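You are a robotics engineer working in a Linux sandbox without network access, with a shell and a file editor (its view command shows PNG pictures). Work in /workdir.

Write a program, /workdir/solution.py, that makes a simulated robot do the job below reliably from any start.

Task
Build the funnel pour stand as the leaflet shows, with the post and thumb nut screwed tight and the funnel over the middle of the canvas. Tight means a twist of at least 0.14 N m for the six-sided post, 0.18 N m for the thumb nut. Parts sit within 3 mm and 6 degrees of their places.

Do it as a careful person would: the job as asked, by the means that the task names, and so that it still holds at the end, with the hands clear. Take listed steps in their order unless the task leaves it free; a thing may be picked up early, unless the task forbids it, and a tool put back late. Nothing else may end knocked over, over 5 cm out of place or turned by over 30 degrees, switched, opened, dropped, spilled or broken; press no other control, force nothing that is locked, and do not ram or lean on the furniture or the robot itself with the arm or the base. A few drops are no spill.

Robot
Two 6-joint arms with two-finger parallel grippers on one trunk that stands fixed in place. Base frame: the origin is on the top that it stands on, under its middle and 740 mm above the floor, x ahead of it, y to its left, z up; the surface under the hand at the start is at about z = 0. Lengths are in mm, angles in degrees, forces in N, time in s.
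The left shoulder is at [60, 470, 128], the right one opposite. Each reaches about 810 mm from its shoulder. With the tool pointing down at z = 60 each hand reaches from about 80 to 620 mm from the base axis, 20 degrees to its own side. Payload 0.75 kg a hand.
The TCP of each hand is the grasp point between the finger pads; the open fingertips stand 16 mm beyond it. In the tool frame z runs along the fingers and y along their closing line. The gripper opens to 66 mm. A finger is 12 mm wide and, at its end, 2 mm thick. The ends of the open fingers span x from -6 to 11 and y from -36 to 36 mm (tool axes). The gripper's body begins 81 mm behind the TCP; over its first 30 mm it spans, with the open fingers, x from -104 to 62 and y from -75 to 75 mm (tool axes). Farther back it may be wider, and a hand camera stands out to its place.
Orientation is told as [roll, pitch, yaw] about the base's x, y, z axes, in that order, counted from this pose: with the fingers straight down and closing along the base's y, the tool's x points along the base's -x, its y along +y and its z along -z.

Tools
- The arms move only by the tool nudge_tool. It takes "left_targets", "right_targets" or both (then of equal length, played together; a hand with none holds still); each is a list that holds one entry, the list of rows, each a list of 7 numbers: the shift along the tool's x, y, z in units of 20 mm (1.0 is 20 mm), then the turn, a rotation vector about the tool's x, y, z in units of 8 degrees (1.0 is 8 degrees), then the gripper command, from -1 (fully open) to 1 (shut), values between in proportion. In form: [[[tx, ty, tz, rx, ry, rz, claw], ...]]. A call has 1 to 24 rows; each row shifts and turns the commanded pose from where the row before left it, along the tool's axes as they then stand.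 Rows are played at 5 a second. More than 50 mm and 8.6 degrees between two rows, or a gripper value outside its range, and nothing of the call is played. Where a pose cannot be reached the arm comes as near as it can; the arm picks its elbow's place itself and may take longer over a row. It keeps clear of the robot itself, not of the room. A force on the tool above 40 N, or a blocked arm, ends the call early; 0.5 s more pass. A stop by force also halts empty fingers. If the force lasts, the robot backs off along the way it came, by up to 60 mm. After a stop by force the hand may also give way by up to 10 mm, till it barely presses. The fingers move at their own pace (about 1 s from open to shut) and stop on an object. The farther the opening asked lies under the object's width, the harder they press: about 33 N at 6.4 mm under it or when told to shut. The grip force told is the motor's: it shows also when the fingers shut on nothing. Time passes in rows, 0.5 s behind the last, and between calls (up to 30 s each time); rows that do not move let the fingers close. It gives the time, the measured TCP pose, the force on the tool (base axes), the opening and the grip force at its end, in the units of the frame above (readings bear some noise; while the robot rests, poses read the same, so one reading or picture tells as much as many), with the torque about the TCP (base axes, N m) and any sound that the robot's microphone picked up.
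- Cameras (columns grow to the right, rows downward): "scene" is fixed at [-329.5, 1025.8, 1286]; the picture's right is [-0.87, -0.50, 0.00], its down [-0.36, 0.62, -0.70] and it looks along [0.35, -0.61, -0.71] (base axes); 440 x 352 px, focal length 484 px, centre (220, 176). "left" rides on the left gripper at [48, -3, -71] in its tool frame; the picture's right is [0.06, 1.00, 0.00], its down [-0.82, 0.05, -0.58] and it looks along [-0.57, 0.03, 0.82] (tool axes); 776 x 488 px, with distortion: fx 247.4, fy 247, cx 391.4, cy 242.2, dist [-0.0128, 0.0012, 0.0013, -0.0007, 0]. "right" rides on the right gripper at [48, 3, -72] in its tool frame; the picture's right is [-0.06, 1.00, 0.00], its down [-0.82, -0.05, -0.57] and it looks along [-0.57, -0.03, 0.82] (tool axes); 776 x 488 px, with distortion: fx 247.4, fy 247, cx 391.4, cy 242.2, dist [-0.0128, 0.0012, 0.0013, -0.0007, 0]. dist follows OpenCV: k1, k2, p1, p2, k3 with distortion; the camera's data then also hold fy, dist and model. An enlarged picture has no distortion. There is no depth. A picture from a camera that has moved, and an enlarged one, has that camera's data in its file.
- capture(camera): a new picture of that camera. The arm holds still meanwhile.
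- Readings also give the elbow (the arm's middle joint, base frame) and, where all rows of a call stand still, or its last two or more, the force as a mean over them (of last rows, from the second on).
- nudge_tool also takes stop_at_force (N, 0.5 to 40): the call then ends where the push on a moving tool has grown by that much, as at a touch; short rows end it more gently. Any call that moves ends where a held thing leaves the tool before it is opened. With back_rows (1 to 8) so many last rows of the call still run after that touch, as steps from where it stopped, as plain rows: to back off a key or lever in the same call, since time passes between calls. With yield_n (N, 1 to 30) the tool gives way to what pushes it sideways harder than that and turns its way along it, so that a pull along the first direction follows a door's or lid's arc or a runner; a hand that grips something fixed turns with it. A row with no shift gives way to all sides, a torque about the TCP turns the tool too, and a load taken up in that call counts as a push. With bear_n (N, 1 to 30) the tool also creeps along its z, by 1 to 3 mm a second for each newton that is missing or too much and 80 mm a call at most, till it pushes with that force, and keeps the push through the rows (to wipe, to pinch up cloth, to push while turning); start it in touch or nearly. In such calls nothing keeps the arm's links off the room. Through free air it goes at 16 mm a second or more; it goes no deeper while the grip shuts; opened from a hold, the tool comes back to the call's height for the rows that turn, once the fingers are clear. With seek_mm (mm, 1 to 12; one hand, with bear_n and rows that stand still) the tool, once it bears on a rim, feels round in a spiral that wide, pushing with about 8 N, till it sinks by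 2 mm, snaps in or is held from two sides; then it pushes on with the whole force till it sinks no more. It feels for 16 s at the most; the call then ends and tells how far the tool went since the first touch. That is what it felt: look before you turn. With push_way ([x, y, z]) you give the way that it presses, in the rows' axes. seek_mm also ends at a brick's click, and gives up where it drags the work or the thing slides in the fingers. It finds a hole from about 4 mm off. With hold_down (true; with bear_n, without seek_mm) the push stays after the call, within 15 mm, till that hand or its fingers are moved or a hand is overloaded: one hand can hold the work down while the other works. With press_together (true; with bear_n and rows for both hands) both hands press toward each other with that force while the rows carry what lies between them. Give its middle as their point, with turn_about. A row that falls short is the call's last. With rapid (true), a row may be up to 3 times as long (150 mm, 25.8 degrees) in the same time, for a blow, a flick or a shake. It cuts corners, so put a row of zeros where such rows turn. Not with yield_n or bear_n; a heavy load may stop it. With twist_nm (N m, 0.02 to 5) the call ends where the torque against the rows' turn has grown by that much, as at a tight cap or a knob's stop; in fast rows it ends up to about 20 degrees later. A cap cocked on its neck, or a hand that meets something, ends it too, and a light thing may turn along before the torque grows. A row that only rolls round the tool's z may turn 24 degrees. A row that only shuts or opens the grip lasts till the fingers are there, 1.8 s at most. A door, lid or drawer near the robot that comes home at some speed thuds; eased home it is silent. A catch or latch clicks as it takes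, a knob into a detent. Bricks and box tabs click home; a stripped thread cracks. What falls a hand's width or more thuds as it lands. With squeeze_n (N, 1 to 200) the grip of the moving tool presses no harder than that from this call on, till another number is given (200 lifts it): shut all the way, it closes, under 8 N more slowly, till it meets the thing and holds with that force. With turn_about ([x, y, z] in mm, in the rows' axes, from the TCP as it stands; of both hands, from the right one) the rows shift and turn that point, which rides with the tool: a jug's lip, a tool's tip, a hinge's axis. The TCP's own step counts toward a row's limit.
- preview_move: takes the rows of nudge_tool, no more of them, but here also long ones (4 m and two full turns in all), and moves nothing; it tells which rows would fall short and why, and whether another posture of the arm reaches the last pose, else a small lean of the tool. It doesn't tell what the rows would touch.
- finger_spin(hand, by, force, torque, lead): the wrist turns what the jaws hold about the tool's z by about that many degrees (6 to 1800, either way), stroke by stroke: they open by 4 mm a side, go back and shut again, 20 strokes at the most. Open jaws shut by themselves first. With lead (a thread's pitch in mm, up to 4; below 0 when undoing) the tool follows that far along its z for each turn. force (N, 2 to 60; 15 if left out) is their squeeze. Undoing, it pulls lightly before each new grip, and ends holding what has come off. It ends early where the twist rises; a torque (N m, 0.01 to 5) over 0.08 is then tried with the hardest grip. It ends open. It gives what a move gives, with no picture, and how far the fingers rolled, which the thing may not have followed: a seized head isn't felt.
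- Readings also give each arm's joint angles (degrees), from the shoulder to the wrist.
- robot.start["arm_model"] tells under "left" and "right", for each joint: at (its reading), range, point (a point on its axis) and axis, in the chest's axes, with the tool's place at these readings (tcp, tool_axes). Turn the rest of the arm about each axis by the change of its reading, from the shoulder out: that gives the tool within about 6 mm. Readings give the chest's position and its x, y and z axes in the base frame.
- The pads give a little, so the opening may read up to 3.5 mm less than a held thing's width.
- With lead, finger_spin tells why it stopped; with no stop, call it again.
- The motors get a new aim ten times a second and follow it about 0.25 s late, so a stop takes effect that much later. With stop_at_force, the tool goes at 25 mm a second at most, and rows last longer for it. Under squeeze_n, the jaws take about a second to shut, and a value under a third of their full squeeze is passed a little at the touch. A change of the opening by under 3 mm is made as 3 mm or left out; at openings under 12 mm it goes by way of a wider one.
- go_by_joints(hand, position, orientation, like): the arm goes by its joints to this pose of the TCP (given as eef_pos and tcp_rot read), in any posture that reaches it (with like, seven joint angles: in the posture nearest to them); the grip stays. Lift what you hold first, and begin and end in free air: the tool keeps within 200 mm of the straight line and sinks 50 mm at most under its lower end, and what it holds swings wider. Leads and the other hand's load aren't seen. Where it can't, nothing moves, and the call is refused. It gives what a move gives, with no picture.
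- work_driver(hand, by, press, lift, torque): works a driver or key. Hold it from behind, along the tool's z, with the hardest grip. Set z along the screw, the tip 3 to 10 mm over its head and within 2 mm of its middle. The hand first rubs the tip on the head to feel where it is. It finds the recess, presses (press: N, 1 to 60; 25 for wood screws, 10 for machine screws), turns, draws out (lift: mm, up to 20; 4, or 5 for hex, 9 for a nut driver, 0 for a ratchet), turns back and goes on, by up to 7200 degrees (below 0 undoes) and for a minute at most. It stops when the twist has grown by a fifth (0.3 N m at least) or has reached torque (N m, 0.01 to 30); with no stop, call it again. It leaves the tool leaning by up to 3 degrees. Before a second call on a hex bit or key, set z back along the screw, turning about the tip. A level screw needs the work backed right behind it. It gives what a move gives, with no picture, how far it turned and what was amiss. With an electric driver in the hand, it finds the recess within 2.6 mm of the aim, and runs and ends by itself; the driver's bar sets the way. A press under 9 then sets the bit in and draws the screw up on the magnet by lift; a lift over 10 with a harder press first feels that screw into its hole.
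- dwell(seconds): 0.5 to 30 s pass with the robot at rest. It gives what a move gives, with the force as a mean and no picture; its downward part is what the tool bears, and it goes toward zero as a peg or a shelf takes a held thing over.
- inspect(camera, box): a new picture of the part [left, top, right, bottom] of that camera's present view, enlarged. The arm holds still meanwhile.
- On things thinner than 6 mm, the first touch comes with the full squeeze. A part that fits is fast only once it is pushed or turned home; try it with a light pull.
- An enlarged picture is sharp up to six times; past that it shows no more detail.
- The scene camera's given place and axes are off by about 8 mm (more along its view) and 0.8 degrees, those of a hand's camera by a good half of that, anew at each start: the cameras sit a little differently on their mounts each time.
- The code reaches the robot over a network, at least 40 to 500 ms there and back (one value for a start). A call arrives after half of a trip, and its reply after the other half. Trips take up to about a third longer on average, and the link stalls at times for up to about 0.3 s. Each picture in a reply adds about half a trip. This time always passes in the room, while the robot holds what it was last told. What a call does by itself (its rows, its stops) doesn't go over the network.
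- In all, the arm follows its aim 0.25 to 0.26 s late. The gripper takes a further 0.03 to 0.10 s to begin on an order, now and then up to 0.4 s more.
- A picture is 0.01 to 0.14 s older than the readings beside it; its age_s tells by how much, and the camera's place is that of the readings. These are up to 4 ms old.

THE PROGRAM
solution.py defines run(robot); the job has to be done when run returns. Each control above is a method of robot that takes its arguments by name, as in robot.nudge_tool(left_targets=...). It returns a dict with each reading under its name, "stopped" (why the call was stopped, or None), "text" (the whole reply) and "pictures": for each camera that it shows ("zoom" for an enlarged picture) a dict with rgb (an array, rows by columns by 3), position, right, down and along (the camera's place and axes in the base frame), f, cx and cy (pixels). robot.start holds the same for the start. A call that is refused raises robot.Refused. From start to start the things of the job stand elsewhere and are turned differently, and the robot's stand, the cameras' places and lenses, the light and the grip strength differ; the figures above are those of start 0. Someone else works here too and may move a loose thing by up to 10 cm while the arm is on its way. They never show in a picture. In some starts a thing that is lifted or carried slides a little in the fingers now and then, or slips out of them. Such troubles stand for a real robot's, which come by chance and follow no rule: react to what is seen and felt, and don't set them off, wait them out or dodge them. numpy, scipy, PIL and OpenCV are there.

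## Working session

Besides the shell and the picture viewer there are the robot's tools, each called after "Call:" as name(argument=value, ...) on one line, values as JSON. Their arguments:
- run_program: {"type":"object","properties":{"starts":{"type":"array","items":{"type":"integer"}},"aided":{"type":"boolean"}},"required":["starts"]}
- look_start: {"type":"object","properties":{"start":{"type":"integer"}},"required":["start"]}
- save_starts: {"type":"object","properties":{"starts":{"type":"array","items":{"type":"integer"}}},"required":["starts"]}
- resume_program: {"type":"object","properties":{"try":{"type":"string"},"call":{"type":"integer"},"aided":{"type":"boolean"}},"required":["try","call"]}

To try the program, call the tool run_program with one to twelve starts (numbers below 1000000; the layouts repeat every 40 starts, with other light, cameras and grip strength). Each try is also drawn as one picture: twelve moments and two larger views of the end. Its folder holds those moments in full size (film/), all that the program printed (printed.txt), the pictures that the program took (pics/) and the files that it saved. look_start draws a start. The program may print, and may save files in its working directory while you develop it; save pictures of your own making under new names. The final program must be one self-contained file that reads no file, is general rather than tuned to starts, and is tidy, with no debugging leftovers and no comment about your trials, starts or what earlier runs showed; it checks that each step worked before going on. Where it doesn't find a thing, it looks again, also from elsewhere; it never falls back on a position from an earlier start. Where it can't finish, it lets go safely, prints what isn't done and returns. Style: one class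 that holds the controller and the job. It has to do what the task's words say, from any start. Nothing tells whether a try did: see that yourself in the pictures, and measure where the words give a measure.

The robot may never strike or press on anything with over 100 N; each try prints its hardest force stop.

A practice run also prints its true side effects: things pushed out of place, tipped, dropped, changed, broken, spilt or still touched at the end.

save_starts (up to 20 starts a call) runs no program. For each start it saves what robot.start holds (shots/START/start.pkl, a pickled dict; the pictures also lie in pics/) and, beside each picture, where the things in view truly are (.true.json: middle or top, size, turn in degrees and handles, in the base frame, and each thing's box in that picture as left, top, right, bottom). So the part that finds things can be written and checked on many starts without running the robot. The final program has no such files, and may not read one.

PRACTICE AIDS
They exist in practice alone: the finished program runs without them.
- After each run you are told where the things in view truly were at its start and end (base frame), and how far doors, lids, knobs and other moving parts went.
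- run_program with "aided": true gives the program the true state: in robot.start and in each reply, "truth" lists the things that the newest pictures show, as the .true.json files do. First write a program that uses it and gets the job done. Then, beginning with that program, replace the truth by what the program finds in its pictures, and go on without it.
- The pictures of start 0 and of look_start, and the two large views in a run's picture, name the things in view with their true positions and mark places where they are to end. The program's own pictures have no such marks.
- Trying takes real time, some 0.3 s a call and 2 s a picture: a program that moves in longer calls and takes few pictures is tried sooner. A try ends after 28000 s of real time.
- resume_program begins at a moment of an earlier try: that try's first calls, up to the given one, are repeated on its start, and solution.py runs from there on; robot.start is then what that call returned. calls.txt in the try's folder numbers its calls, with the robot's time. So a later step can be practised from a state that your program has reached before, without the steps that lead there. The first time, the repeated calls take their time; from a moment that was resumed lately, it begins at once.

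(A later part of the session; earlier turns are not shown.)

```bash
cd /workdir; cat src/e_find.py; cat src/c_parts.py
```

```text
# ---------------------------------------------------------------- finding things

FLAT = (30, 30, 0.01, 0.01, 0.01, 8)


def votes_for(colour, points, views, blockers=()):
    """How well each point shows a colour, on average over the views that see it; 0.3 where none does."""
    flat = points.reshape(-1, 3)
    total, count = np.full(len(flat), 0.15), np.full(len(flat), 0.5)
    for view in views:
        seen = in_sight(view, flat, blockers)
        total[seen] += likeness(view, sample(view, project(view, flat[seen])), colour)
        count += seen
    return (total / count).reshape(points.shape[:-1])


def likely_spots(name, views, blockers, area, level, count):
    """The places in an area (x and y ranges) at that level where the thing's colour stands out at its size."""
    kind = KINDS[name]
    cell, radius = np.clip(kind.shape.radius / 6, 4, 15), kind.shape.radius
    tops = [apply(pose, kind.shape.corners)[:, 2].max() for pose in kind.rests[0]]
    spots = grid(*(steps(low - radius, high + radius, cell) for low, high in area), np.linspace(9, 0.8 * max(tops), 4))
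    plan = votes_for(kind.colour, spots + level * Z, views, blockers).max(-1) ** 2
    score = ndimage.gaussian_filter(plan, 0.4 * radius / cell) - 0.7 * ndimage.gaussian_filter(plan, 1.2 * radius / cell)
    spots = spots[:, :, 0] * [1, 1, 0] + level * Z
    inside = (abs(spots[..., :2] - np.mean(area, 1)) <= np.ptp(area, 1) / 2 + cell / 2).all(-1)
    score = np.where(inside, score, 0)
    peaks = (score == ndimage.maximum_filter(score, 1 + 2 * int(0.6 * radius / cell))) & (score > 0.02)
    return spots[peaks][np.argsort(-score[peaks])[:count]]


def likely_poses(name, views, blockers, spot):
    """For each way that the thing can rest, its best pose near the spot, with a score; the best first."""
    kind = KINDS[name]
    cell, radius = max(2.5, kind.shape.radius / 18), kind.shape.radius
    outer = hull(kind.shape.corners)
    halo = skin_points(outer, 2 * cell)
    halo += 2.5 * cell * unit(halo - outer.middle)
    skin, halo = (p[np.random.default_rng(0).permutation(len(p))[:150]] for p in (kind.skin, halo))
    probes, signs = np.vstack([skin, halo]), np.r_[np.full(len(skin), 1 / len(skin)), np.full(len(halo), -0.6 / len(halo))]
    cells = [np.round((poses[:, None, :3, :3] @ probes[..., None])[..., 0] / cell + poses[:, None, :3, 3] / cell).astype(int)
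             for poses in kind.rests]
    wide, slack = max(abs(c[..., :2]).max() for c in cells), int(0.45 * radius / cell) + 2
    side = np.arange(-wide - slack, wide + slack + 1)
    volume = votes_for(kind.colour, spot + cell * grid(side, side, np.arange(max(c[..., 2].max() for c in cells) + 1)),
                       views, blockers)
    moves = grid(*[np.arange(-slack, slack + 1)] * 2, [0]).reshape(-1, 3)
    strides, found = np.array(volume.strides) // volume.itemsize, []
    for poses, places in zip(kind.rests, cells):
        index = np.maximum(places + [wide + slack, wide + slack, 0], 0) @ strides
        scores = np.array([volume.ravel()[index + move @ strides] @ signs for move in moves])
        move, pose = np.unravel_index(scores.argmax(), scores.shape)
        found.append((scores.max(), shift(spot + cell * moves[move]) @ poses[pose]))
    return sorted(found, key=lambda pair: -pair[0])


def slope_view(view, blockers):
    """The view with the slopes of its brightness for colours, and with none where the blockers are."""
    light = cv2.GaussianBlur(log_colour(view.rgb.astype(np.float32))[..., 2], (0, 0), 0.8)
    slopes = np.dstack([*np.gradient(light)[::-1], 0 * light])
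    for thing in [*finger_things(view.tool, view.gap), *blockers]:
        if thing.name != "pan":
            patch = cv2.convexHull(project(view, apply(thing.pose, thing.shape.corners)).round().astype(np.int32))
            cv2.polylines(cv2.fillConvexPoly(slopes, patch, 0), [patch], True, 0, 5)
    slopes[[0, -1]] = slopes[:, [0, -1]] = 0
    return Record(**{**vars(view), "rgb": slopes})


def traced_poses(name, views, blockers, spots):
    """The few resting poses at the spots in which the thing's outline runs along most edges, for a pale thing on pale ground."""
    kind, centre, found = KINDS[name], spots.mean(0), []
    views = [slope_view(view, blockers) for view in views if view.focus[0] < 1.1 * view.arm.lens.focus[0]][:4]
    for tilt in kind.tilts:
        for yaw in np.arange(0, 360 if tilt % 180 else kind.period, 220 / kind.shape.radius):
            pose = resting(kind.shape, turn(Z, yaw) @ turn(Y, tilt) @ turn(Z, 30))
            scores = np.zeros(len(spots))
            for view in views:
                points, across, _ = visible_edges(kind.shape, apply(inverse(pose), view.eye - centre), kind.shape.radius / 6)
                points, across = apply(pose, points), across @ pose[:3, :3].T
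                normals = unit(project(view, centre + points + across) - project(view, centre + points))
                slopes = sample(view, project(view, spots[:, None] + points))[..., :2]
                scores += np.minimum(abs(dot(slopes, normals)) / 0.03, 1).mean(1)
            found.append((scores.max(), shift(spots[scores.argmax()]) @ pose))
    return [pose for _, pose in sorted(found, key=lambda pair: -pair[0])[:4]]


def best_turn(thing, pose, views, blockers):
    """The pose, turned about its z to where the views show most of the thing's colour."""
    poses, core = pose @ turn(Z, steps(0, 355, 5)), thing.skin[::1 + len(thing.skin) // 60]
    return poses[votes_for(thing.colour, np.array([apply(p, core) for p in poses]), views, blockers).mean(1).argmax()]


def edge_match(thing, view, blockers, reach, colour=None):
    """The thing's outline in a view, how far off the edges lie (mm), how clear they are, and a pixel's size."""
    line = outline(view, thing, blockers)
    pixel = length(view.eye - middle_of(thing)) / view.focus[0]
    offsets, clear = edge_offsets(view, line, max(reach / pixel, 1.5), colour)
    line.wrench *= pixel
    return line, offsets * pixel, clear, pixel


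def fit(thing, views, blockers, spread, reach=4, pivot=None):
    """Moves the thing onto its outline in the views: first by colour, then by any edge.

    The spread tells how unsure its place and turn are, about its middle or in the pivot's frame; the reach how far to search.
    """
    drift, spread = np.zeros(6), np.asarray(spread, float)
    coarse = [(size, thing.colour) for size in (25, 15, 10, 7, 5, 4, 3, 2) if size <= reach]
    for size, colour in coarse + [(size, None) for size in (2, 1.3, 0.8, 0.6) if size < reach + 1.5]:
        centre, rows, values, weights = shift(middle_of(thing)) if pivot is None else pivot, [], [], []
        for view in views:
            line, offsets, clear, pixel = edge_match(thing, view, blockers, size, colour)
            noise = max(size / 4, 0.4 * pixel)
            rows.append(line.wrench @ twists(centre) / noise), values.append(offsets / noise), weights.append(0.15 * clear)
        step, _ = robust_step(np.vstack(rows), np.concatenate(values), np.concatenate(weights), 1, drift, spread)
        thing.pose = centre @ motion(step) @ inverse(centre) @ thing.pose
        drift += step


def seek(thing, views, blockers, spread, pivot=None):
    """Tries thousands of small moves within the spread, and fits the thing from the one that the views bear out best."""
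    centre, spread = shift(middle_of(thing)) if pivot is None else pivot, np.asarray(spread, float)
    offsets, rows, marks = steps(-12, 12, 0.25), [], []
    for view in views:
        pixel = length(view.eye - middle_of(thing)) / view.focus[0]
        line = outline(view, thing, blockers, 2 / pixel)
        profile = profiles(view, line, offsets / pixel)
        strength = contrast(profile)
        peaks = np.minimum(strength, 1) * (strength == ndimage.maximum_filter1d(strength, 5))
        mark = np.minimum(6 * ndimage.gaussian_filter1d(peaks, 2.4), 1)
        colour = likeness(view, profile[:, 1:-1], thing.colour) * line.limb[:, None]
        mark[:, 5:-5] += 0.5 * (colour[:, :-10] - colour[:, 10:])
        rows.append(line.wrench @ twists(centre) * pixel / 0.25), marks.append(mark)
    rows, marks = np.vstack(rows), np.vstack(marks)
    dice, moves = np.random.default_rng(0), np.zeros((1, 6))
    for share in (1, 0.4, 0.15):
        moves = np.vstack([moves, np.resize(moves, (3000, 6)) + share * spread * dice.normal(size=(3000, 6))])
        index = np.clip((moves @ rows.T + marks.shape[1] / 2).astype(int), 0, marks.shape[1] - 1)
        scores = marks[np.arange(len(marks)), index].sum(1) / (len(marks) + 10) - 0.005 * length(moves / spread) ** 2
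        moves = moves[np.argsort(-scores)[:30]]
    thing.pose = centre @ motion(moves[0]) @ inverse(centre) @ thing.pose
    fit(thing, views, blockers, spread, 0, pivot)


def support(thing, views, blockers):
    """What share of the thing's edges the views show, and how well its colour fills just its silhouette."""
    edges, fills = [np.zeros(10)], [np.zeros(10)]
    for view in views:
        line, offsets, clear, pixel = edge_match(thing, view, blockers, 1)
        edges.append(np.sqrt(clear) * np.exp(-(offsets / max(0.6, 0.8 * pixel)) ** 2))
        if thing.colour:
            across = max(1.2 / pixel, 1.5) * line.normals[line.limb]
            inner, outer = (likeness(view, sample(view, line.pixels[line.limb] + way * across), thing.colour) for way in (-1, 1))
            fills.append(inner - outer)
    return np.concatenate(edges).mean(), np.concatenate(fills).mean()


def best_views(views, point, blockers, count=6):
    views = [view for view in views if in_sight(view, point + 12 * STAR, blockers).sum() > 1]
    return sorted(views, key=lambda view: length(view.eye - point) / view.focus[0])[:count]


def merit(thing):
    return 2 * thing.score[0] + thing.score[1]


def refit(thing, views, blockers, spread, reach=0):
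    """A copy of the thing, with its support, fitted from its pose and from where its colour leads within the reach."""
    copies = [make_thing(thing.name, thing.pose) for _ in range(1 + (reach > 0))]
    for copy in copies[1:]:
        fit(copy, views, blockers, FLAT, reach)
    for copy in copies:
        seek(copy, views, blockers, spread)
        copy.score = support(copy, views, blockers)
    return max(copies, key=merit)


def find(name, views, blockers, spots, poses=()):
    """The best match for a thing near the spots or at the poses, its support as thing.score; None if there is none."""
    guesses = sorted((guess for spot in spots for guess in likely_poses(name, views, blockers, spot)), key=lambda g: -g[0])
    guesses = [pose for score, pose in guesses[:8] if score > max(0.15, 0.7 * guesses[0][0])]
    expected = [shift(4 * way) @ pose @ turn(Z, spin) for pose in poses
                for way, spin in ([(0 * X, 0), (X, 20), (-X, -20), (Y, 0), (-Y, 30)] if name == "post" else [(0 * X, 0)])]
    things, radius = [], KINDS[name].shape.radius
    for number, pose in enumerate([*expected, *poses, *guesses]):
        thing = make_thing(name, pose)
        near = best_views(views, middle_of(thing), blockers)
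        if near:
            if number < len(expected):
                seek(thing, near, blockers, (2, 2, 2, 70 / radius, 70 / radius, 8 if name == "post" else 150 / radius))
            fit(thing, near, blockers, (8, 8, 4, 8, 8, 15), 0 if number < len(expected) else max(5, radius / 10))
            thing.score = support(thing, near, blockers)
            things.append(thing)
    return max(things, key=merit, default=None)


def find_flat(name, views, blockers, area):
    """The rough pose of a large thing that lies flat in the area; the area's middle if nothing stands out."""
    spots = likely_spots(name, views, blockers, area, 0, 2)
    guesses = [guess for spot in spots for guess in likely_poses(name, views, blockers, spot)]
    return max(guesses, key=lambda guess: guess[0])[1] if guesses else shift([*np.mean(area, 1), 0])


def tidied(thing):
    """The thing's pose with a slight tilt taken out and, if it is round, with its x axis toward its tilt."""
    axis = thing.pose[:3, 2]
    pose = thing.pose
    if thing.name in ("riser", "sleeve", "nut", "funnel"):
        pose = shift(pose[:3, 3]) @ turn(Z, heading(axis)) @ turn(Y, angle(axis, Z))
    if angle(axis, Z) < 3:
        pose = shift(middle_of(thing)) @ swing(axis, Z) @ shift(-middle_of(thing)) @ pose
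    return pose


def gone(thing, views, blockers):
    """Whether the views show that the thing isn't where it was."""
    core = apply(thing.pose, thing.skin[::1 + len(thing.skin) // 60])
    return thing.name != "post" and votes_for(thing.colour, core, views, blockers).mean() < 0.09


def find_cloths(views):
    """Points that fill the cloths on the table, as far as the views let them be told from empty space."""
    spots = grid(steps(100, 620, 12), steps(-720, 720, 12), steps(6, 102, 12))
    filled = np.logical_and.accumulate(votes_for(COLOURS["cloth"], spots, views) > 0.65, axis=2)
    patches, count = ndimage.label(ndimage.binary_opening(filled[..., 0], np.ones((2, 2))))
    wide = np.isin(patches, np.flatnonzero(np.bincount(patches.ravel()) > 50)) & (patches > 0)
    return spots[filled & wide[..., None]]


# ---------------------------------------------------------------- the things of the job
# A colour class maps red, blue and light (see log_colour) to a fit from 0 to 1.

WOOD = np.array([0.09, -0.19, 5.25])
COLOURS = {
    "slate": lambda red, blue, light: ramp(blue - red, -0.2, 0.15),
    "grey": lambda red, blue, light: ramp(blue - red, -0.22, -0.08) * ramp(blue - red, 0.17, 0.1) * ramp(light, 4.2, 4.5),
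    "white": lambda red, blue, light: ramp(blue - red, -0.22, -0.08) * ramp(blue - red, 0.19, 0.07) * ramp(light, 4.3, 4.8),
    "steel": lambda red, blue, light: ramp(blue - red, -0.28, -0.12) * ramp(blue - red, 0.6, 0.4),
    "black": lambda red, blue, light: ramp(light, 4.55, 4.15) * ramp(abs(blue - red), 0.5, 0.3),
    "blue": lambda red, blue, light: ramp(blue - red, 0.35, 0.75),
    "yellow": lambda red, blue, light: ramp(red - blue * 2.5, 0.9, 1.7) * ramp(red + blue * 0.6, 0.05, -0.1),
    "red": lambda red, blue, light: ramp(red, 0.3, 0.65),
    "cloth": lambda red, blue, light: np.maximum(ramp(red, 0.25, 0.4), ramp(blue, -0.35, -0.5)),
}
FINGER = hull([(x, y, z) for z, xs, ys in ((16.5, (-3, 8), (0, 2.5)), (-44, (-27, 29), (3, 26)), (-81, (-22, 27), (5, 26)))
               for x in xs for y in ys])
FINGERS = [(side, hull(FINGER.corners * [1, side, 1])) for side in (1, -1)]
OPEN = 66
FLOOR = 8
PINS = np.array([(-60, 11, FLOOR), (60, 11, FLOOR), (-60, -61, FLOOR), (60, -61, FLOOR)], float)
STUD = np.array([0, 80, FLOOR], float)
MIDDLE = PINS.mean(0)
TRAY = lathe([(0, 0), (155.6, 0), (155.6, 16), (151.3, 16), (151.3, FLOOR), (0, FLOOR)], 4, 45)
PEGS = joined(*(moved(lathe([(0, 0), (4, 0), (4, 10.3), (2.3, 12), (0, 12)], 16), shift(pin)) for pin in PINS),
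              moved(lathe([(0, 0), (3.7, 0), (3.7, 13.2), (3, 14), (0, 14)], 16), shift(STUD)))


def make_kind(shape, colour=None, tilts=(0,), period=360, spins=(0,), levels=(1, 6)):
    """A kind of thing: its shape and colour, and the tilts, turns and heights at which it may rest."""
    skin = skin_points(shape, np.clip(shape.radius / 40, 3, 7))
    rests = [[turn(Z, yaw) @ turn(Y, tilt) @ turn(Z, spin) for yaw in yaws for spin in spins] for tilt in tilts
             for yaws in (np.arange(0, 360, 10).reshape(4, -1) if tilt % 180 else [np.arange(0, period, 10)])]
    rests = [np.array([shift((level - apply(pose, shape.corners)[:, 2].min()) * Z - apply(pose, skin.mean(0)) * [1, 1, 0])
                       @ pose for pose in poses for level in levels]) for poses in rests]
    return Record(shape=shape, colour=COLOURS.get(colour), skin=skin, rests=rests, tilts=tilts, period=period)


KINDS = {
    "board": make_kind(block((-125, 125), (-110, 110), (0, 6)), "slate", period=10, levels=[0]),
    "tray": make_kind(TRAY, "grey", period=90, levels=[0]),
    "pegs": make_kind(PEGS),
    "pan": make_kind(joined(TRAY, PEGS), "grey"),
    "leaflet": make_kind(hull([(x, y, z) for x, z in ((-93, 0), (93, 0), (0, 265)) for y in (-210, 210)]), "white"),
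    "cover": make_kind(block((-110, 110), (-110, 110), (0, 35))),
    "holder": make_kind(tube(20.3, 29, 0, 56)),
    "block": make_kind(block((-50, 50), (-20, 20), (0, 35))),
    "peg": make_kind(rod(4, 0, 14, 12)),
    "riser": make_kind(lathe([(0, 14), (4.3, 14), (4.3, 0), (14, 0), (14, 4.5), (12.35, 4.5), (11.55, 30), (0, 30)]),
                       "white", (0, 21, 94, 180), 10),
    "canvas": make_kind(block((-75, 75), (-50, 50), (0, 16)), "white", period=180, levels=(4, 41)),
    "post": make_kind(joined(rod(12, 0, 68, 6), lathe([(0, 68), (5, 68), (5, 137), (3.7, 137), (3.7, 151), (0, 151)], 20)),
                      "steel", (0, 90), 60, [30], [6]),
    "sleeve": make_kind(tube(5.3, 10, 0, 50), "black", (0, 72, 90), 10),
    "ring arm": make_kind(joined(tube(5.3, 12, 0, 20), moved(tube(20, 28, 0, 8), shift(105 * X)),
                                 block((10, 79), (-7, 7), (0, 8)), block((10, 71), (-4, 4), (8, 17))), "blue", (0, 180)),
    "nut": make_kind(joined(tube(4.4, 14.65, 5, 15), tube(4.4, 8.5, 0, 5)), "yellow", (0, 35, 90, 180), 10),
    "funnel": make_kind(lathe([(4, 0), (6, 0), (6, 18), (19.2, 40.5), (19.2, 50), (28, 50), (28, 74), (25, 74), (25, 53),
                               (17, 53), (17, 41), (4, 18)]), "red", (0, 68, 180), 10, levels=(1, 6, 12)),
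    "divider": make_kind(joined(block((-23.4, 23.4), (-1.5, 1.5), (0, 21)), block((-1.5, 1.5), (-23.4, 23.4), (0, 21)),
                                lathe([(0, 21), (4, 21), (4, 29), (7, 29), (7, 43), (0, 43)], 24)),
                         "yellow", (0, 16, 40, 115), 90, (0, 45)),
}


def make_thing(name, pose, seat=None):
    return Record(name=name, pose=pose, seat=seat, built=False, facing=None, **vars(KINDS[name]))


def middle_of(thing):
    return apply(thing.pose, thing.shape.middle)


def make_grip(width, squeeze, heights, depths, mouth, rests, period=0, flats=15):
    """How a part is taken: across that width, at one of the heights on its axis, so far toward the fingertips.

    It has to be lowered by mouth onto its seat, can be put aside at the tilts in rests,
    looks the same after a turn by period (0 if its turn doesn't matter), and has its flats so far apart.
    """
    height, depth, spin, tilt = grid(heights, depths, steps(0, 345, 15), steps(-120, 120, 7.5)).reshape(-1, 4).T
    grasps = shift(height[:, None] * Z) @ turn(Z, spin) @ turn(Y, tilt) @ DOWN @ shift(-depth[:, None] * Z)
    costs = abs(height - heights[0]) / 10 + abs(depth - depths[0]) / 4 + (tilt / 40) ** 2 + 8 * (spin % flats > 0)
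    return Record(width=width, wide=min(width + 12, OPEN), squeeze=squeeze, grasps=grasps, costs=costs, mouth=mouth,
                  rests=rests, period=period, plain=shift(heights[0] * Z) @ DOWN @ shift(-depths[0] * Z))


GRIPS = {
    "riser": make_grip(24.5, 200, [17], [7, 10, 12], 12, (0, 94)),
    "post": make_grip(21, 200, [62], [13], 9, (0, 90), flats=60),
    "sleeve": make_grip(20, 20, [32, 22], [4, 9, 12], 83, (0, 90)),
    "ring arm": make_grip(24, 200, [12], [9], 33, (0,), 360),
    "nut": make_grip(28.5, 200, [10], [9, 12], 5, (0, 90)),
    "funnel": make_grip(55.5, 20, [62], [6, 10], 25, (68,)),
    "divider": make_grip(14, 200, [36], [8], 21, (0,), 90),
}
THREADS = {"post": Record(travel=5.3, pitch=1.25, flats=60, stroke=240),
           "nut": Record(travel=8, pitch=1.25, flats=45, stroke=225)}
```

```bash
cd /workdir; cat src/f_plan.py
```

```text
# ---------------------------------------------------------------- room to move

BODY = np.array([[(-20, 20), (-75, 75), (-107, -81)], [(-32, 32), (-75, 75), (-109, -104)],
                 [(-35, 20), (-22, 22), (-140, -95)], [(-110, -35), (-22, 22), (-148, -103)],
                 [(40, 66), (-20, 20), (-104, -71)], [(-35, 35), (-35, 35), (-235, -140)]], float)
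BODY_POINTS = np.vstack([grid(*(np.linspace(*ends, 4) for ends in box)).reshape(-1, 3) for box in BODY])
FINGER_PLANES = np.unique(ConvexHull(FINGER.corners).equations.round(5), axis=0)
ROBOT = np.vstack([skin_points(rod(radius, 0, height), 12) + (x, y, 0) for x, y, radius, height in
                   ((0, 0, 58, 110), (-25, 0, 40, 260), (60, 470, 75, 190), (60, -470, 75, 190))])
BACK = shift(-45 * Z)
PINCH = 12
SIDES = turn(Z, steps(0, 270, 90)) @ shift([(75, 0, 0), (50, 0, 0)] * 2)


def make_scene(things, points):
    """What the hand has to keep clear of: the things that lie flat as a ground, all else as points."""
    flats = [thing for thing in things if thing.name in ("board", "pan")]
    points = np.vstack([points] + [apply(thing.pose, thing.skin[thing.skin[:, 2] > FLOOR + 1] if thing.name == "pan"
                                         else thing.skin) for thing in things if thing.name != "board"])
    return Record(flats=flats, points=points, tree=cKDTree(points))


def ground(scene, points):
    """The height of the table, the board or the pan's floor under each point."""
    height = np.zeros(len(points))
    for flat in scene.flats:
        over = (abs(apply(inverse(flat.pose), points)) < flat.shape.corners.max(0) + 2)[:, :2].all(1)
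        height = np.maximum(height, over * min(flat.shape.corners[:, 2].max(), FLOOR))
    return height


def hand_distance(points, tool, gap):
    """How near the hand comes to the points, up to 25 mm."""
    points = apply(inverse(tool), points)
    points = points[(abs(points - (-22, 0, -110)) < (113, 100, 152)).all(1)]
    body = points[points[:, 2] < -46]
    body = (abs(body[:, None] - BODY.mean(2)) - np.ptp(BODY, axis=2) / 2).max(2).min(initial=25)
    points[:, 1] = abs(points[:, 1]) - gap / 2
    return min(body, (points @ FINGER_PLANES[:, :3].T + FINGER_PLANES[:, 3]).max(1).min(initial=25))


def clearance(scene, tool, gap):
    """How near the hand comes to the things around it, and to the ground."""
    finger = FINGER.corners + gap / 2 * Y
    corners = apply(tool, np.vstack([finger, finger * [1, -1, 1], BODY_POINTS]))
    corners = corners[corners[:, 2] < 40]
    return hand_distance(scene.points, tool, gap), (corners[:, 2] - ground(scene, corners)).min(initial=25)


def crowding(scene, gap, *tools, wanted=9):
    """The cost of too little room around the hand in any of these poses; infinite if it would touch."""
    cost = 0
    for tool in tools:
        beside, below = clearance(scene, tool, gap)
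        if min(beside, below) < 1.2:
            return np.inf
        cost = max(cost, (3 * max(1 - beside / wanted, 0)) ** 2 + max(3 - below, 0) ** 2)
    return cost


def strain(arm, *tools):
    """The cost of coming near the arm's limits in any of these poses; infinite out of reach."""
    joints = joints_for(arm, np.array(np.broadcast_arrays(*tools)))
    spare = np.where(np.ptp(joints, axis=0).max(-1) < 90, leeway(arm, joints).min(0), -1)
    return np.where(spare > 2, (np.maximum(18 - spare, 0) / 6) ** 2, np.inf)


def lean_of(tools):
    return angle(tools[..., :3, 2], -Z)


def cheapest(costs, extra):
    """The index at which the costs plus an extra cost, dearer to reckon, are least, and that sum."""
    best, least = None, np.inf
    for index in zip(*np.unravel_index(np.argsort(costs, axis=None), costs.shape)):
        if costs[index] >= least:
            break
        total = costs[index] + extra(*index)
        if total < least:
            best, least = index, total
    return best, least


def within_reach(arm, tool, spare=6):
    """The pose, leant outward and then drawn toward the shoulder as far as the stretched arm needs."""
    for step in range(48):
        if joints_for(arm, tool)[2] - arm.crank + min(arm.offsets[2], 0) > 15 + spare:
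            break
        inward = unit((arm.shoulder - tool[:3, 3]) * [1, 1, 0])
        tool = (turn_about(tool[:3, 3], np.cross(Z, inward), 2) if step < 8 else shift(8 * inward)) @ tool
    return tool


def widest_gap(scene, tool, gap):
    """How far beyond that gap the fingers can open, and draw back, without coming near anything."""
    def room(gap):
        return min(5, *clearance(scene, tool, gap), *clearance(scene, tool @ BACK, gap))

    least = room(gap) - 0.3
    while gap < OPEN and room(gap + 3) > least:
        gap = min(gap + 3, OPEN)
    return gap


def route(arm, scene, goal):
    """Joint angles that lead to the goal by the lowest way that leaves room, else by the roomiest; None if all touch."""
    load = apply(arm.grip, arm.held.skin[::3]) if arm.held else np.zeros((0, 3))

    def room(tool):
        points = apply(tool, load)
        return min(*clearance(scene, tool, arm.gap), scene.tree.query(points, distance_upper_bound=25)[0].min(initial=25),
                   (points[:, 2] - ground(scene, points)).min(initial=25))

    def climb(tool, height):
        rises = np.linspace(0, height - tool[2, 3], 2 + int(abs(height - tool[2, 3]) / 60))[1:]
        return [within_reach(arm, shift(rise * Z) @ tool) for rise in rises if rise > 0]

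    best, most, ends = None, -np.inf, (room(arm.tool), room(goal))
    for height in (0, 80, 110, 140, 170, 200, 230, 260, 300, 350):
        stages = [*climb(arm.tool, height), *climb(goal, height)[::-1], goal]
        corners = np.clip([arm.q, *joints_for(arm, np.array(stages))], *(arm.limits + (3, -3)).T)
        tools = true_tool(arm, np.vstack([np.linspace(a, b, 2 + int((abs(b - a) * (5, 4, 3, 2, 2, 1)).max() / 10))
                                          for a, b in zip(corners, corners[1:])]))
        gone = [length(tools[:, :3, 3] - end[:3, 3]) + angle(tools[:, :3, 0], end[:3, 0]) / 2 for end in (arm.tool, goal)]
        wanted = np.minimum(18, np.minimum(ends[0] + gone[0] / 7, ends[1] + gone[1] / 7) - 2)
        rooms = np.array([room(tool) for tool in tools])
        spare = (rooms - wanted).min() - height / 500
        if spare > most and (rooms > np.minimum(wanted - 2, 3)).all():
            best, most = list(corners[1:]), spare
        if most > -height / 500:
            break
    return best


# ---------------------------------------------------------------- choosing poses

def sight(arm, point, yaw, lean, distance):
    """The tool pose from which the hand's camera has the point in the clear part of its picture."""
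    tool = tool_pose((0, 0, 0), yaw, lean, yaw)
    return shift(point - apply(tool, arm.mount[:3, 3] + distance * unit((-0.2, 0, 1)))) @ tool


def plan_sight(arm, scene, blockers, point, distance, eyes):
    """A pose near the present one that shows the point well, and from another side than these eyes did."""
    tools = np.array([sight(arm, point, yaw, lean, distance * more)
                      for yaw in steps(0, 330, 30) for lean in (-10, 10, 25, 40) for more in (1, 1.25)])
    joints, rays = joints_for(arm, tools), (tools @ arm.mount)[:, :3, 3] - point
    costs = strain(arm, tools) + abs(joints - arm.q).max(1) / 100 + length(rays) / 100 + (angle(rays, Z) / 40) ** 2
    for eye in eyes:
        costs += (np.maximum(45 - angle(rays, eye - point), 0) / 10) ** 2

    def extra(k):
        hidden = ~in_sight(viewpoint(arm, joints[k], OPEN), point + 12 * STAR, blockers)
        return hidden.sum() + crowding(scene, OPEN, tools[k], wanted=25)

    best, _ = cheapest(costs, extra)
    return tools[best] if best else within_reach(arm, sight(arm, point, 0, 0, 400))


def plan_transfer(arm, scene, thing, seat, mouth):
    """The best grasp for moving a part onto a seat, and the tool's pose there; None if the arm can't."""
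    grip = GRIPS[thing.name]
    picks, own = thing.pose @ grip.grasps, apply(thing.pose, thing.skin)
    costs = grip.costs + strain(arm, picks, picks @ BACK, shift(50 * Z) @ picks) + (lean_of(picks) / 40) ** 2
    usable = (costs < np.inf) & (lean_of(picks) < 80) & (abs(picks[:, 2, 1]) < 0.75)
    grasps, picks = grip.grasps[usable], picks[usable]
    places = seat @ turn(Z, np.arange(0, 360, grip.period or 15)) @ grasps[:, None]
    costs = (costs[usable, None] + strain(arm, places, shift((mouth + 18) * Z) @ places, places @ shift(-25 * Z))
             + (lean_of(places) / 35) ** 2 + (np.maximum(lean_of(places) - 55, 0) / 6) ** 2 * (mouth > 0))
    roll = joints_for(arm, places)[..., 5]
    costs += ((roll + 120) / 100) ** 2 if thing.name in THREADS and mouth else (roll / 200) ** 2

    @cache
    def taking(k):
        if hand_distance(own, picks[k], grip.wide) < 2:
            return np.inf
        return crowding(scene, grip.wide, picks[k], picks[k] @ shift(-20 * Z)) + crowding(scene, OPEN, picks[k] @ BACK) / 2

    @cache
    def placing(*numbers):
        tool = np.reshape(numbers, (4, 4))
        return crowding(scene, grip.wide, tool, tool @ shift(-25 * Z), shift(mouth / 2 * Z) @ tool, shift(mouth * Z) @ tool,
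                        wanted=6)

    best, cost = cheapest(costs, lambda k, n: taking(k) + (taking(k) < np.inf and placing(*places[k, n].round(3).flat)))
    return best and Record(arm=arm, pose=thing.pose, grasp=grasps[best[0]], place=places[best], seat=seat, cost=cost)


def best_plan(plans):
    return min(filter(None, plans), key=lambda plan: plan.cost, default=None)


def free_spots(scene, near, radius, count):
    """Level places with room for a thing of that radius and for the hand, best near the given point."""
    spots = grid(steps(140, 470, 15), steps(-450, 450, 15), [0]).reshape(-1, 3)
    levels = np.array([ground(scene, spots + (radius + 5) * way) for way in turn(Z, steps(0, 315, 45))[:, :3, 0]])
    spots[:, 2] = levels[0]
    room = cKDTree(scene.points[:, :2]).query(spots[:, :2])[0] - radius
    costs = length(spots - near) / 100 + (np.maximum(70 - room, 0) / 20) ** 2
    costs[(np.ptp(levels, axis=0) > 0) | (levels[0] >= FLOOR) | (room < 12)] = np.inf
    chosen = []
    while len(chosen) < count and costs.min() < np.inf:
        chosen.append(spots[costs.argmin()])
        costs[length(spots - chosen[-1]) < 70] = np.inf
    return chosen


def rests_at(thing, spot, arm):
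    """Poses in which a part can be left at the spot: standing, or lying with its top toward the arm."""
    return [shift(spot) @ resting(thing.shape, turn(Z, heading(arm.shoulder - spot) + yaw) @ turn(Y, tilt))
            for tilt in GRIPS[thing.name].rests for yaw in ((0, -70, 70) if tilt else (0,))]


def plan_move(arms, scene, thing, seat):
    """The best first move toward the seat: straight onto it, or to a rest where the part can be grasped anew."""
    def transfer(arms, pose, goal, mouth):
        twins = [pose] + [pose @ turn_about(thing.shape.middle, X, 180)] * (thing.name == "sleeve")
        return best_plan(plan_transfer(arm, scene, make_thing(thing.name, twin), goal, mouth) for arm in arms for twin in twins)

    best = transfer(arms, thing.pose, seat, GRIPS[thing.name].mouth)
    if best and best.cost < 12:
        return best
    for spot in free_spots(scene, middle_of(thing), thing.shape.radius, 5):
        arm = min(arms, key=lambda arm: length(arm.shoulder - spot))
        for rest in rests_at(thing, spot, arm):
            first = transfer([arm], thing.pose, rest, 0)
            then = first and transfer(arms, rest, seat, GRIPS[thing.name].mouth)
            if then:
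                first.cost += then.cost + 3
                best = best_plan([best, first])
        if best and best.cost < 18:
            break
    return best


def plan_put_aside(arm, scene):
    """A resting pose near by for the part that the arm holds, and the tool's pose there; None if there is none."""
    part, wide = arm.held, GRIPS[arm.held.name].wide
    for spot in free_spots(scene, middle_of(part), part.shape.radius, 8):
        rests = np.array([rest for yaw in steps(0, 330, 30) for rest in turn_about(spot, Z, yaw) @ rests_at(part, spot, arm)])
        rests = (rests[:, None] @ turn(Z, steps(0, 330, 30))).reshape(-1, 4, 4)
        places = rests @ inverse(arm.grip)
        best, _ = cheapest(strain(arm, places, places @ BACK) + (lean_of(places) / 20) ** 2,
                           lambda k: crowding(scene, wide, shift(3 * Z) @ places[k], places[k] @ BACK))
        if best:
            return rests[best], places[best]
    return None


def tool_at_seat(tool, grip, seat, period):
    """The pose, turned least from the tool's, at which a part held with that grip sits on the seat."""
    tool = swing((tool @ grip)[:3, 2], seat[:3, 2]) @ tool
    if period:
        tool = turn(seat[:3, 2], -wrap(heading((inverse(seat) @ tool @ grip)[:3, 0]), period)) @ tool
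    return shift(seat[:3, 3] - (tool @ grip)[:3, 3]) @ tool


def canvas_stances(pose, grasp, props, tilt):
    """Two poses at a resting canvas: with the open lower finger at its edge, and holding it tilted on its farthest prop.

    The hand is too wide to lie level so near the table, so it always comes at a tilt.
    """
    way = unit(grasp[:3, 2] * [1, 1, 0])
    edge, prop = grasp[:3, 3] * [1, 1, 0] - PINCH * way, way * dot(apply(inverse(pose), props), way).max()
    return (pose @ turn_about(edge, np.cross(Z, way), tilt) @ shift((OPEN / 2 - 8) * Z) @ grasp,
            pose @ turn_about(prop, np.cross(Z, way), tilt) @ grasp)


def riser_tops(seat):
    return apply(seat @ shift(-MIDDLE), (PINS[:, None] + 11.5 * turn(Z, steps(0, 330, 30))[:, :3, 0]).reshape(-1, 3))


def props_under(scene, canvas):
    """The points on which the canvas rests."""
    corners = apply(canvas.pose, canvas.shape.corners)
    under = (abs(apply(inverse(canvas.pose), scene.points)) < (75, 50, 5)).all(1)
    return np.vstack([scene.points[under], corners[corners[:, 2] < ground(scene, corners) + 4]])


def plan_canvas(arm, scene, pose, props, seat):
    """The best pinch for moving the canvas from its props onto the risers, and the tilts; None if the arm can't."""
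    choices = grid(steps(0, 270, 90), steps(-30, 30, 10), steps(-40, 40, 10), (-90, 90)).reshape(-1, 4)
    side, skew, aside, roll = choices[(choices[:, 0] % 180 > 0) | (abs(choices[:, 2]) < 30)].T
    grasps = (turn(Z, side) @ shift(np.c_[np.where(side % 180, -50, -75), aside, np.full(len(side), 8)])
              @ turn(Z, skew) @ shift(PINCH * X) @ turn(Y, 90) @ turn(Z, roll))

    def stance(poses, grasp, props, tilts):
        options = [(pose, tilt) for pose in poses for tilt in tilts]
        under, holding = np.swapaxes([canvas_stances(pose, grasp, props, tilt) for pose, tilt in options], 0, 1)
        under = shift(-4 * Z) @ under
        costs = strain(arm, under, under @ BACK, holding, shift(40 * Z) @ holding) + [(tilt / 20) ** 2 for _, tilt in options]
        best, cost = cheapest(costs, lambda k: crowding(scene, OPEN, under[k], under[k] @ BACK) + crowding(scene, 16, holding[k]))
        return best and options[best[0]], cost

    @cache
    def ends(k):
        pick, cost = stance([pose], grasps[k], props, steps(15, 35, 5))
        place, more = stance([seat, seat @ turn(Z, 180)], grasps[k], riser_tops(seat), steps(15, 30, 5)) if pick else (None, 0)
        return Record(arm=arm, grasp=grasps[k], pick=pick, place=place, cost=costs[k] + cost + more)

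    costs = (skew / 15) ** 2 + (aside / 20) ** 2
    best, _ = cheapest(costs, lambda k: ends(k).cost - costs[k])
    return best and ends(best[0])


def plan_shove(arms, scene, tools, move, gap, costs=0):
    """The arm, and the one of these tool poses, from which the move (in the base frame) is easiest to make."""
    costs = costs + (lean_of(tools) / 25) ** 2 + [strain(arm, tools, tools @ BACK, move @ tools) for arm in arms]
    best, _ = cheapest(costs, lambda _, k: crowding(scene, gap, tools[k], tools[k] @ BACK, move @ tools[k]))
    return best and Record(arm=arms[best[0]], tool=tools[best[1]], move=move, gap=gap)


def pan_strain(left, right, poses):
    """How hard the pins, the stud and the canvas's middle are to work at, for each place of the pan."""
    def beyond(points, centre, limit, sign=1):
        places = (poses[..., None, :2, :2] @ np.atleast_2d(points)[:, :2, None])[..., 0] + poses[..., None, :2, 3]
        return np.maximum(sign * (length(places - centre[:2]) - limit), 0).max(-1)

    return ((beyond(STUD, right.shoulder, 485) / 15) ** 2 + (beyond(MIDDLE, right.shoulder, 525) / 30) ** 2
            + (beyond(PINS, left.shoulder, 555) / 30) ** 2
            + (beyond(PINS, np.zeros(2), 155, -1) / 15) ** 2 + (beyond(STUD, np.zeros(2), 190, -1) / 10) ** 2)


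def plan_pan_place(left, right, pan, things, yaw):
    """The place, on a free straight way and turned little from that yaw, at which both arms can do their work best."""
    low = np.vstack([ROBOT] + [apply(thing.pose, thing.skin) for thing in things])
    low = low[(low[:, 2] < 25) & (length(low - pan.pose[:3, 3]) < 420)]
    moves = grid(steps(-240, 60, 5), steps(-80, 80, 4), steps(-20, 20, 5)).reshape(-1, 3)
    poses = shift(moves * [1, 1, 0]) @ pan.pose @ turn(Z, moves[:, 2])

    def room(pose):
        return abs(apply(inverse(pose), low)[:, :2]).max(1).min() - 110

    def extra(k):
        way = length(moves[k] * [1, 1, 2])
        for share in (1, 0.5, 0.25, 0.75, 0.1):
            if room(between(pan.pose, poses[k], share)) < min(10, now + share * way / 8 - 1):
                return np.inf
        return 0

    now = room(pan.pose)
    costs = (pan_strain(left, right, poses) + length(moves * [1, 1, 4]) / 80 + 0.5 * moves.any(1)
             + np.maximum(abs(wrap(heading(poses[:, :3, 0]) - yaw)) - 20, 0) ** 2)
    return poses[cheapest(costs, extra)[0]]


def plan_drag(arms, scene, pan, goal):
    """The best pinch on the rim for sliding the pan to the goal: where the force has to act, and pulling if it can."""
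    side, along, spin, lean = grid(steps(0, 270, 90), steps(-90, 90, 10), (0, 180), steps(-30, 30, 15)).reshape(-1, 4).T
    tips = turn(Z, side) @ shift(np.c_[along, np.full(len(side), 108.5), 12.5 + abs(lean) / 12])
    tools, move = pan.pose @ tips @ turn(Z, spin) @ turn(Y, lean) @ DOWN @ shift(-13.5 * Z), goal @ inverse(pan.pose)
    twist, spots = twist_of(inverse(pan.pose) @ goal), tips[:, :2, 3]
    way = unit(twist[:2])
    aside = spots @ [way[1], -way[0]] - 85 ** 2 * twist[5] * RAD / max(length(twist[:2]), 5)
    costs = (aside / 15) ** 2 + 1.5 * (spots @ way < 0) + 99 * (length((move @ tools)[:, :2, 3]) < 145)
    return plan_shove(arms, scene, tools, move, 24, costs)


def standing_out(pose, goal):
    """How far each side of the canvas stands out from the goal, at two points."""
    return np.array([apply(inverse(goal @ side) @ pose @ side, [-30 * Y, 30 * Y])[:, 0] for side in SIDES])


def plan_push(arms, scene, side, start, beyond):
    """Two open fingertips that push from so far outside of where a side of the canvas belongs to so far beyond it."""
    spin, lean = grid((180, 0), steps(0, 45, 15)).reshape(-1, 2).T
    tools = shift(7 * Z) @ turn(Y, lean) @ turn(Z, spin) @ DOWN @ shift(-16 * Z)
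    edges = np.linspace(*FINGER.ends.swapaxes(0, 1), 120).reshape(-1, 3)
    fronts = np.array([points[points[:, 2] < 16, 0].min() for points in (apply(tool, edges) for tool in tools)])
    tools = side @ shift(np.outer(start - fronts, X)) @ tools
    return plan_shove(arms, scene, tools, shift(-(start + beyond) * side[:3, 0]), 56, spin == 0)


def plan_ring_turn(arms, scene, pose, height, move):
    """A grip round the ring arm's ring, or round the funnel at that height in it, for making the move."""
    spin, lean = grid((0, 180), steps(-30, 30, 15)).reshape(-1, 2).T
    tools = pose @ shift((105, 0, height)) @ turn(Z, spin) @ turn(Y, lean) @ DOWN @ shift(-12 * Z)
    return plan_shove(arms, scene, tools, move, OPEN)
```

```bash
cd /workdir; cat src/d_vision.py; cat dev/R.py; cat dev/drop.py dev/d1.py; cat dev/mk.py
```

```text
# ---------------------------------------------------------------- pictures

def viewpoint(arm, q, gap, lens=None):
    view = Record(arm=arm, q=q, gap=gap, **vars(lens or arm.lens))
    place_view(view)
    return view


def make_view(picture, arm, reading):
    """A hand camera's picture, with the joint angles and the opening it was taken at."""
    told = camera_pose(picture) @ inverse(arm.told_mount)
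    told[:3, 3] = reading[arm.hand + "_eef_pos"]
    view = viewpoint(arm, told_joints(arm, told), reading[arm.hand + "_finger_gap"], camera_lens(picture))
    view.rgb = cv2.GaussianBlur(picture["rgb"], (0, 0), 0.7)
    return view


def place_view(view):
    view.tool = true_tool(view.arm, view.q)
    view.pose = view.tool @ view.arm.mount
    view.eye = view.pose[:3, 3]


def project(view, points):
    points = apply(inverse(view.pose), points)
    x, y = np.moveaxis(np.clip(points[..., :2] / np.maximum(points[..., 2:], 1e-3), -3, 3), -1, 0)
    k1, k2, p1, p2, k3 = view.dist
    r2 = x * x + y * y
    gain = 1 + r2 * (k1 + r2 * (k2 + r2 * k3))
    return np.stack([x * gain + 2 * p1 * x * y + p2 * (r2 + 2 * x * x),
                     y * gain + 2 * p2 * x * y + p1 * (r2 + 2 * y * y)], -1) * view.focus + view.centre


def pixel_slopes(view, points):
    """How each point's pixel moves as the point moves: N x 2 x 3."""
    return np.stack([project(view, points + 0.01 * axis) - project(view, points) for axis in (X, Y, Z)], -1) / 0.01


def sample(view, pixels):
    """The picture's colours at these pixels."""
    places = np.resize(pixels.astype(np.float32), (pixels.size // 2048 + 1, 1024, 2))
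    found = cv2.remap(view.rgb, places, None, cv2.INTER_LINEAR, borderMode=cv2.BORDER_REPLICATE)
    return found.reshape(-1, 3)[:pixels.size // 2].reshape(*pixels.shape[:-1], 3).astype(np.float32)


def finger_things(tool, gap):
    return [Record(name="finger", shape=shape, pose=tool @ shift(side * gap / 2 * Y)) for side, shape in FINGERS]


def in_sight(view, points, blockers=()):
    """Which points are in the picture and hidden neither by the fingers nor by the blockers."""
    pixels = project(view, points)
    seen = (pixels > 3).all(-1) & (pixels < view.size - 4).all(-1)
    for thing in [*finger_things(view.tool, view.gap), *blockers]:
        into = inverse(thing.pose)
        seen[seen] = ~hides(thing.shape, apply(into, view.eye), apply(into, points[seen]))
    return seen


def log_colour(rgb):
    """Red and blue against green, and brightness, all as logarithms."""
    red, green, blue = np.moveaxis(np.log(rgb + 8), -1, 0)
    return np.stack([red - green, blue - green, np.maximum(np.maximum(red, green), blue)], -1)


def likeness(view, rgb, colour):
    """How well colours from this view fit a colour class, from 0 to 1."""
    return colour(*np.moveaxis(log_colour(rgb) - view.arm.tint, -1, 0))


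def find_tint(views):
    """A camera's colour cast, taken from the wood of the table."""
    spots = grid(steps(80, 500, 10), steps(-450, 450, 10), [0]).reshape(-1, 3)
    seen = np.vstack([log_colour(sample(view, project(view, spots[in_sight(view, spots)]))) for view in views])
    seen = seen[(seen[:, 0] < 0.3) & (seen[:, 1] > -0.5)]
    warmth = seen[:, 0] - seen[:, 1]
    return np.median(seen[abs(warmth - np.percentile(warmth, 80)) < 0.05], axis=0) - WOOD


def outline(view, thing, blockers=(), spacing=3):
    """The thing's edges in a view: their pixels, their outward normals, and how these move with the thing."""
    shape, eye = thing.shape, apply(inverse(thing.pose), view.eye)
    points, across, limb = visible_edges(shape, eye, spacing * length(eye - shape.middle) / view.focus[0])
    points, across = apply(thing.pose, points), across @ thing.pose[:3, :3].T
    seen = in_sight(view, points, [b for b in blockers if b is not thing])
    points, across, limb = points[seen], across[seen], limb[seen]
    slopes = pixel_slopes(view, points)
    normals = unit(dot(slopes, np.cross(across, points - view.eye)[:, None]))[:, ::-1] * [1, -1]
    normals *= np.sign(dot(normals, dot(slopes, across[:, None])))[:, None]
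    pull = np.einsum("ni,nij->nj", normals, slopes)
    return Record(pixels=project(view, points), normals=normals, limb=limb, points=points,
                  wrench=np.c_[pull, np.cross(points, pull)])


def profiles(view, line, offsets):
    """The picture's colours so many pixels outward of each outline point."""
    across = line.pixels[:, None] + offsets[:, None] * line.normals[:, None]
    along = line.normals[:, None, ::-1] * [1, -1]
    return sum(sample(view, across + k * along) for k in (-1, 0, 1)) / 3


def contrast(profile):
    """How fast the colour changes along profiles; a clear edge has 1 or more."""
    return length(profile[:, :-2] - profile[:, 2:]) / (8 + 0.05 * profile[:, 1:-1].mean(-1))


def edge_offsets(view, line, reach, colour=None):
    """How far outward of each outline point the picture's edge lies, and how clear that edge is.

    With a colour, the edge is where that colour ends; without, it is the nearest strong change.
    """
    if not len(line.pixels):
        return np.zeros(0), np.zeros(0)
    pitch = max(0.5, reach / 10)
    offsets = steps(-reach - 2 * pitch, reach + 2 * pitch, pitch)
    profile = profiles(view, line, offsets)
    if colour:
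        profile = likeness(view, profile, colour)
        strength = np.maximum(profile[:, :-2] - profile[:, 2:], 0) * line.limb[:, None] / 0.25
    else:
        strength = contrast(profile)
    before, here, after = strength[:, :-2], strength[:, 1:-1], strength[:, 2:]
    peaks = np.sqrt(here) * (here >= before) * (here > after) * np.exp(-0.6 * (offsets[2:-2] / reach) ** 2)
    best = np.arange(len(peaks)), peaks.argmax(1)
    bow = np.minimum(before[best] - 2 * here[best] + after[best], -1e-9)
    found = offsets[2:-2][best[1]] + np.clip(0.5 * (before[best] - after[best]) / bow, -1, 1) * pitch
    return found, np.clip(here[best], 0, 1) ** 2 * (peaks[best] > 0)


def robust_step(rows, values, weights, scale, drift, spread):
    """One least-squares step that discounts outliers, and its covariance.

    The unknowns have drifted so far from what was expected of them, within that spread.
    """
    step = np.zeros(rows.shape[1])
    for slack in (4, 2, 1, 1):
        trust = weights / scale ** 2 / (1 + ((values - rows @ step) / (2 * slack * scale)) ** 2) ** 2
        covariance = np.linalg.inv(rows.T @ (rows * trust[:, None]) + np.diag(spread ** -2.0))
        step = covariance @ (rows.T @ (trust * values) - drift / spread ** 2)
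    return step, covariance


def error_twists(view):
    """Columns: how each of its arm's 18 errors moves the view's camera."""
    arm = view.arm
    links = link_poses(arm, view.q + arm.offsets)
    joints = [twists(arm.base @ link)[:, axis] for link, axis in zip(links, (5, 4, 4, 5, 4, 5))]
    return np.c_[np.transpose(joints), twists(shift(arm.shoulder)), twists(view.pose)]


def calibrate(arms, marks, views, reaches):
    """Fits the arms' errors, and the places of things that lie flat, to those things' outlines."""
    spread = np.r_[np.tile(ERROR_SPREAD, len(arms)), np.tile([50, 50, 10], len(marks))]
    first = 18 * len(arms)
    for reach in reaches:
        rows, values, weights = [], [], []
        for view in views:
            slot, slopes = 18 * [arm.hand for arm in arms].index(view.arm.hand), error_twists(view)
            for k, mark in enumerate(marks):
                line = outline(view, mark, spacing=6)
                offsets, clear = edge_offsets(view, line, reach, mark.colour if reach > 2 else None)
                row = np.zeros((len(offsets), len(spread)))
                row[:, slot:slot + 18] = -line.wrench @ slopes
                row[:, first + 3 * k:first + 3 * k + 3] = line.wrench @ twists(mark.pose)[:, [0, 1, 5]]
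                rows.append(row), values.append(offsets), weights.append(0.1 * clear)
        drift = np.concatenate([arm.errors for arm in arms] + [np.zeros(3 * len(marks))])
        step, _ = robust_step(np.vstack(rows), np.concatenate(values), np.concatenate(weights), reach / 5, drift, spread)
        for arm, change in zip(arms, step[:first].reshape(-1, 18)):
            set_errors(arm, arm.errors + change)
        for mark, (x, y, yaw) in zip(marks, step[first:].reshape(-1, 3)):
            mark.pose = mark.pose @ shift((x, y, 0)) @ turn(Z, yaw)
        for view in views:
            place_view(view)
"""from R import *; J,(a,k)=state('028_start3',200,'track_pan') -> job state and arguments at that snapshot; sol.* holds the program"""
import os,sys,types,linecache,build
os.environ.setdefault('OUT','/dev/stdout'); os.environ['OMP_NUM_THREADS']=os.environ['OPENBLAS_NUM_THREADS']='1'
text=build.source()+open('/workdir/dev/tail.py').read(); sol=types.ModuleType('sol'); sys.modules['sol']=sol
linecache.cache['/workdir/dev/_sol.py']=(len(text),None,text.splitlines(True),'/workdir/dev/_sol.py'); exec(compile(text,'/workdir/dev/_sol.py','exec'),sol.__dict__)
globals().update({k:v for k,v in sol.__dict__.items() if not k.startswith('__')})
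from mont import mont
def states(run,label,lo=0,hi=99999):
    for n,l,d in snaps(run):
        if l==label and lo<=n<=hi:
            J,a=unsnap(run,d); J.n=n; sol._J.job=J; sol._J.depth=0; yield J,a
def state(run,n,label): return next(states(run,label,n))
def draw(v,things,blockers=(),gamma=1,W=500):
    s=min(W/v.rgb.shape[1],W/v.rgb.shape[0]); im=cv2.resize((255*(np.asarray(v.rgb)/255.)**gamma).astype(np.uint8),None,fx=s,fy=s,interpolation=cv2.INTER_AREA if s<1 else cv2.INTER_CUBIC)
    for t in things:
        for u in (outline(v,t,blockers,5/s).pixels+.5)*s-.5: cv2.circle(im,tuple(np.round(u*16).astype(int).tolist()),12,(0,255,0),-1,cv2.LINE_AA,4)
    return im
def show(ims,cols=3,labels=None): mont(ims,cols,'/workdir/pics/a.png',labels=labels)
def truths(run):
    """call -> {name: [(centre, yaw, tilt)]}, the newest known"""
    out={}; cur={}
    for n,nm,kw,r in read_calls(run):
        new={}
        for t in [t for t in r.get('truth',[]) if 'yaw' in t]: new.setdefault(t['name'],[]).append((np.array(t['centre']),t['yaw'],t['tilt']))
        cur={**cur,**new}; out[n]=cur
    return out
def true_local(T,name):
    c,yaw,_=T['drip pan'][0]; p,y,_=T[name][0]
    return apply(turn(Z,-yaw),p-c)[:2]-MIDDLE[:2], wrap(y-yaw,90)
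# drops each named part once, at a random moment of its way, within _J.near of the pan's middle
_send = FunnelStand.send
_J.dice = np.random.default_rng()
def _send2(s, arm, moves, **o):
    part = arm.held
    if part and part.name in _J.drops and _J.sweeping and not o:
        way = [arm.tool]
        for m in moves: way.append(way[-1] @ motion(m))
        ok = [k for k in range(1, len(way)) if length((way[k] - s.pan.pose)[:2, 3]) < _J.near]
        if ok and (_J.dice.random() < 0.6 or length((way[-1] - s.seat_of(part))[:2, 3]) < 70):
            _J.drops.remove(part.name); _send(s, arm, moves[:_J.dice.choice(ok)]); log('DROP', part.name, _pose(part.pose))
            s.robot.nudge_tool(**{arm.hand + '_targets': [[[0] * 6 + [max(1 - (arm.gap + 8) / 33, -1)]] * 2]})
            return _send(s, arm, np.zeros((8, 6)))
    return _send(s, arm, moves, **o)
FunnelStand.send = _send2
_sweep = FunnelStand.sweep
def _sweep2(s, *a):
    _J.sweeping = True
    try: return _sweep(s, *a)
    finally: _J.sweeping = False
FunnelStand.sweep = _sweep2
_J.sweeping, _J.near, _J.drops = False, 200, []
_J.drops=['riser','riser','sleeve','ring arm','nut','funnel','divider']; _J.most=4
"""mk.py [RUN CALL] [until=N] [files]: the logged build; with RUN and CALL it resumes from that step's snapshot"""
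import sys,build
a=sys.argv[1:]; extra=''
if a and a[0][0].isdigit(): extra+='RESUME = %r, %s\n'%tuple(a[:2]); a=a[2:]
for x in a: extra+='_J.until = %s\n'%x[6:] if x.startswith('until=') else open('/workdir/dev/'+x).read()
open('/workdir/solution.py','w').write("import os\nos.environ['OMP_NUM_THREADS']=os.environ['OPENBLAS_NUM_THREADS']='1'\n"+build.source()+open('/workdir/dev/tail.py').read()+extra)
```

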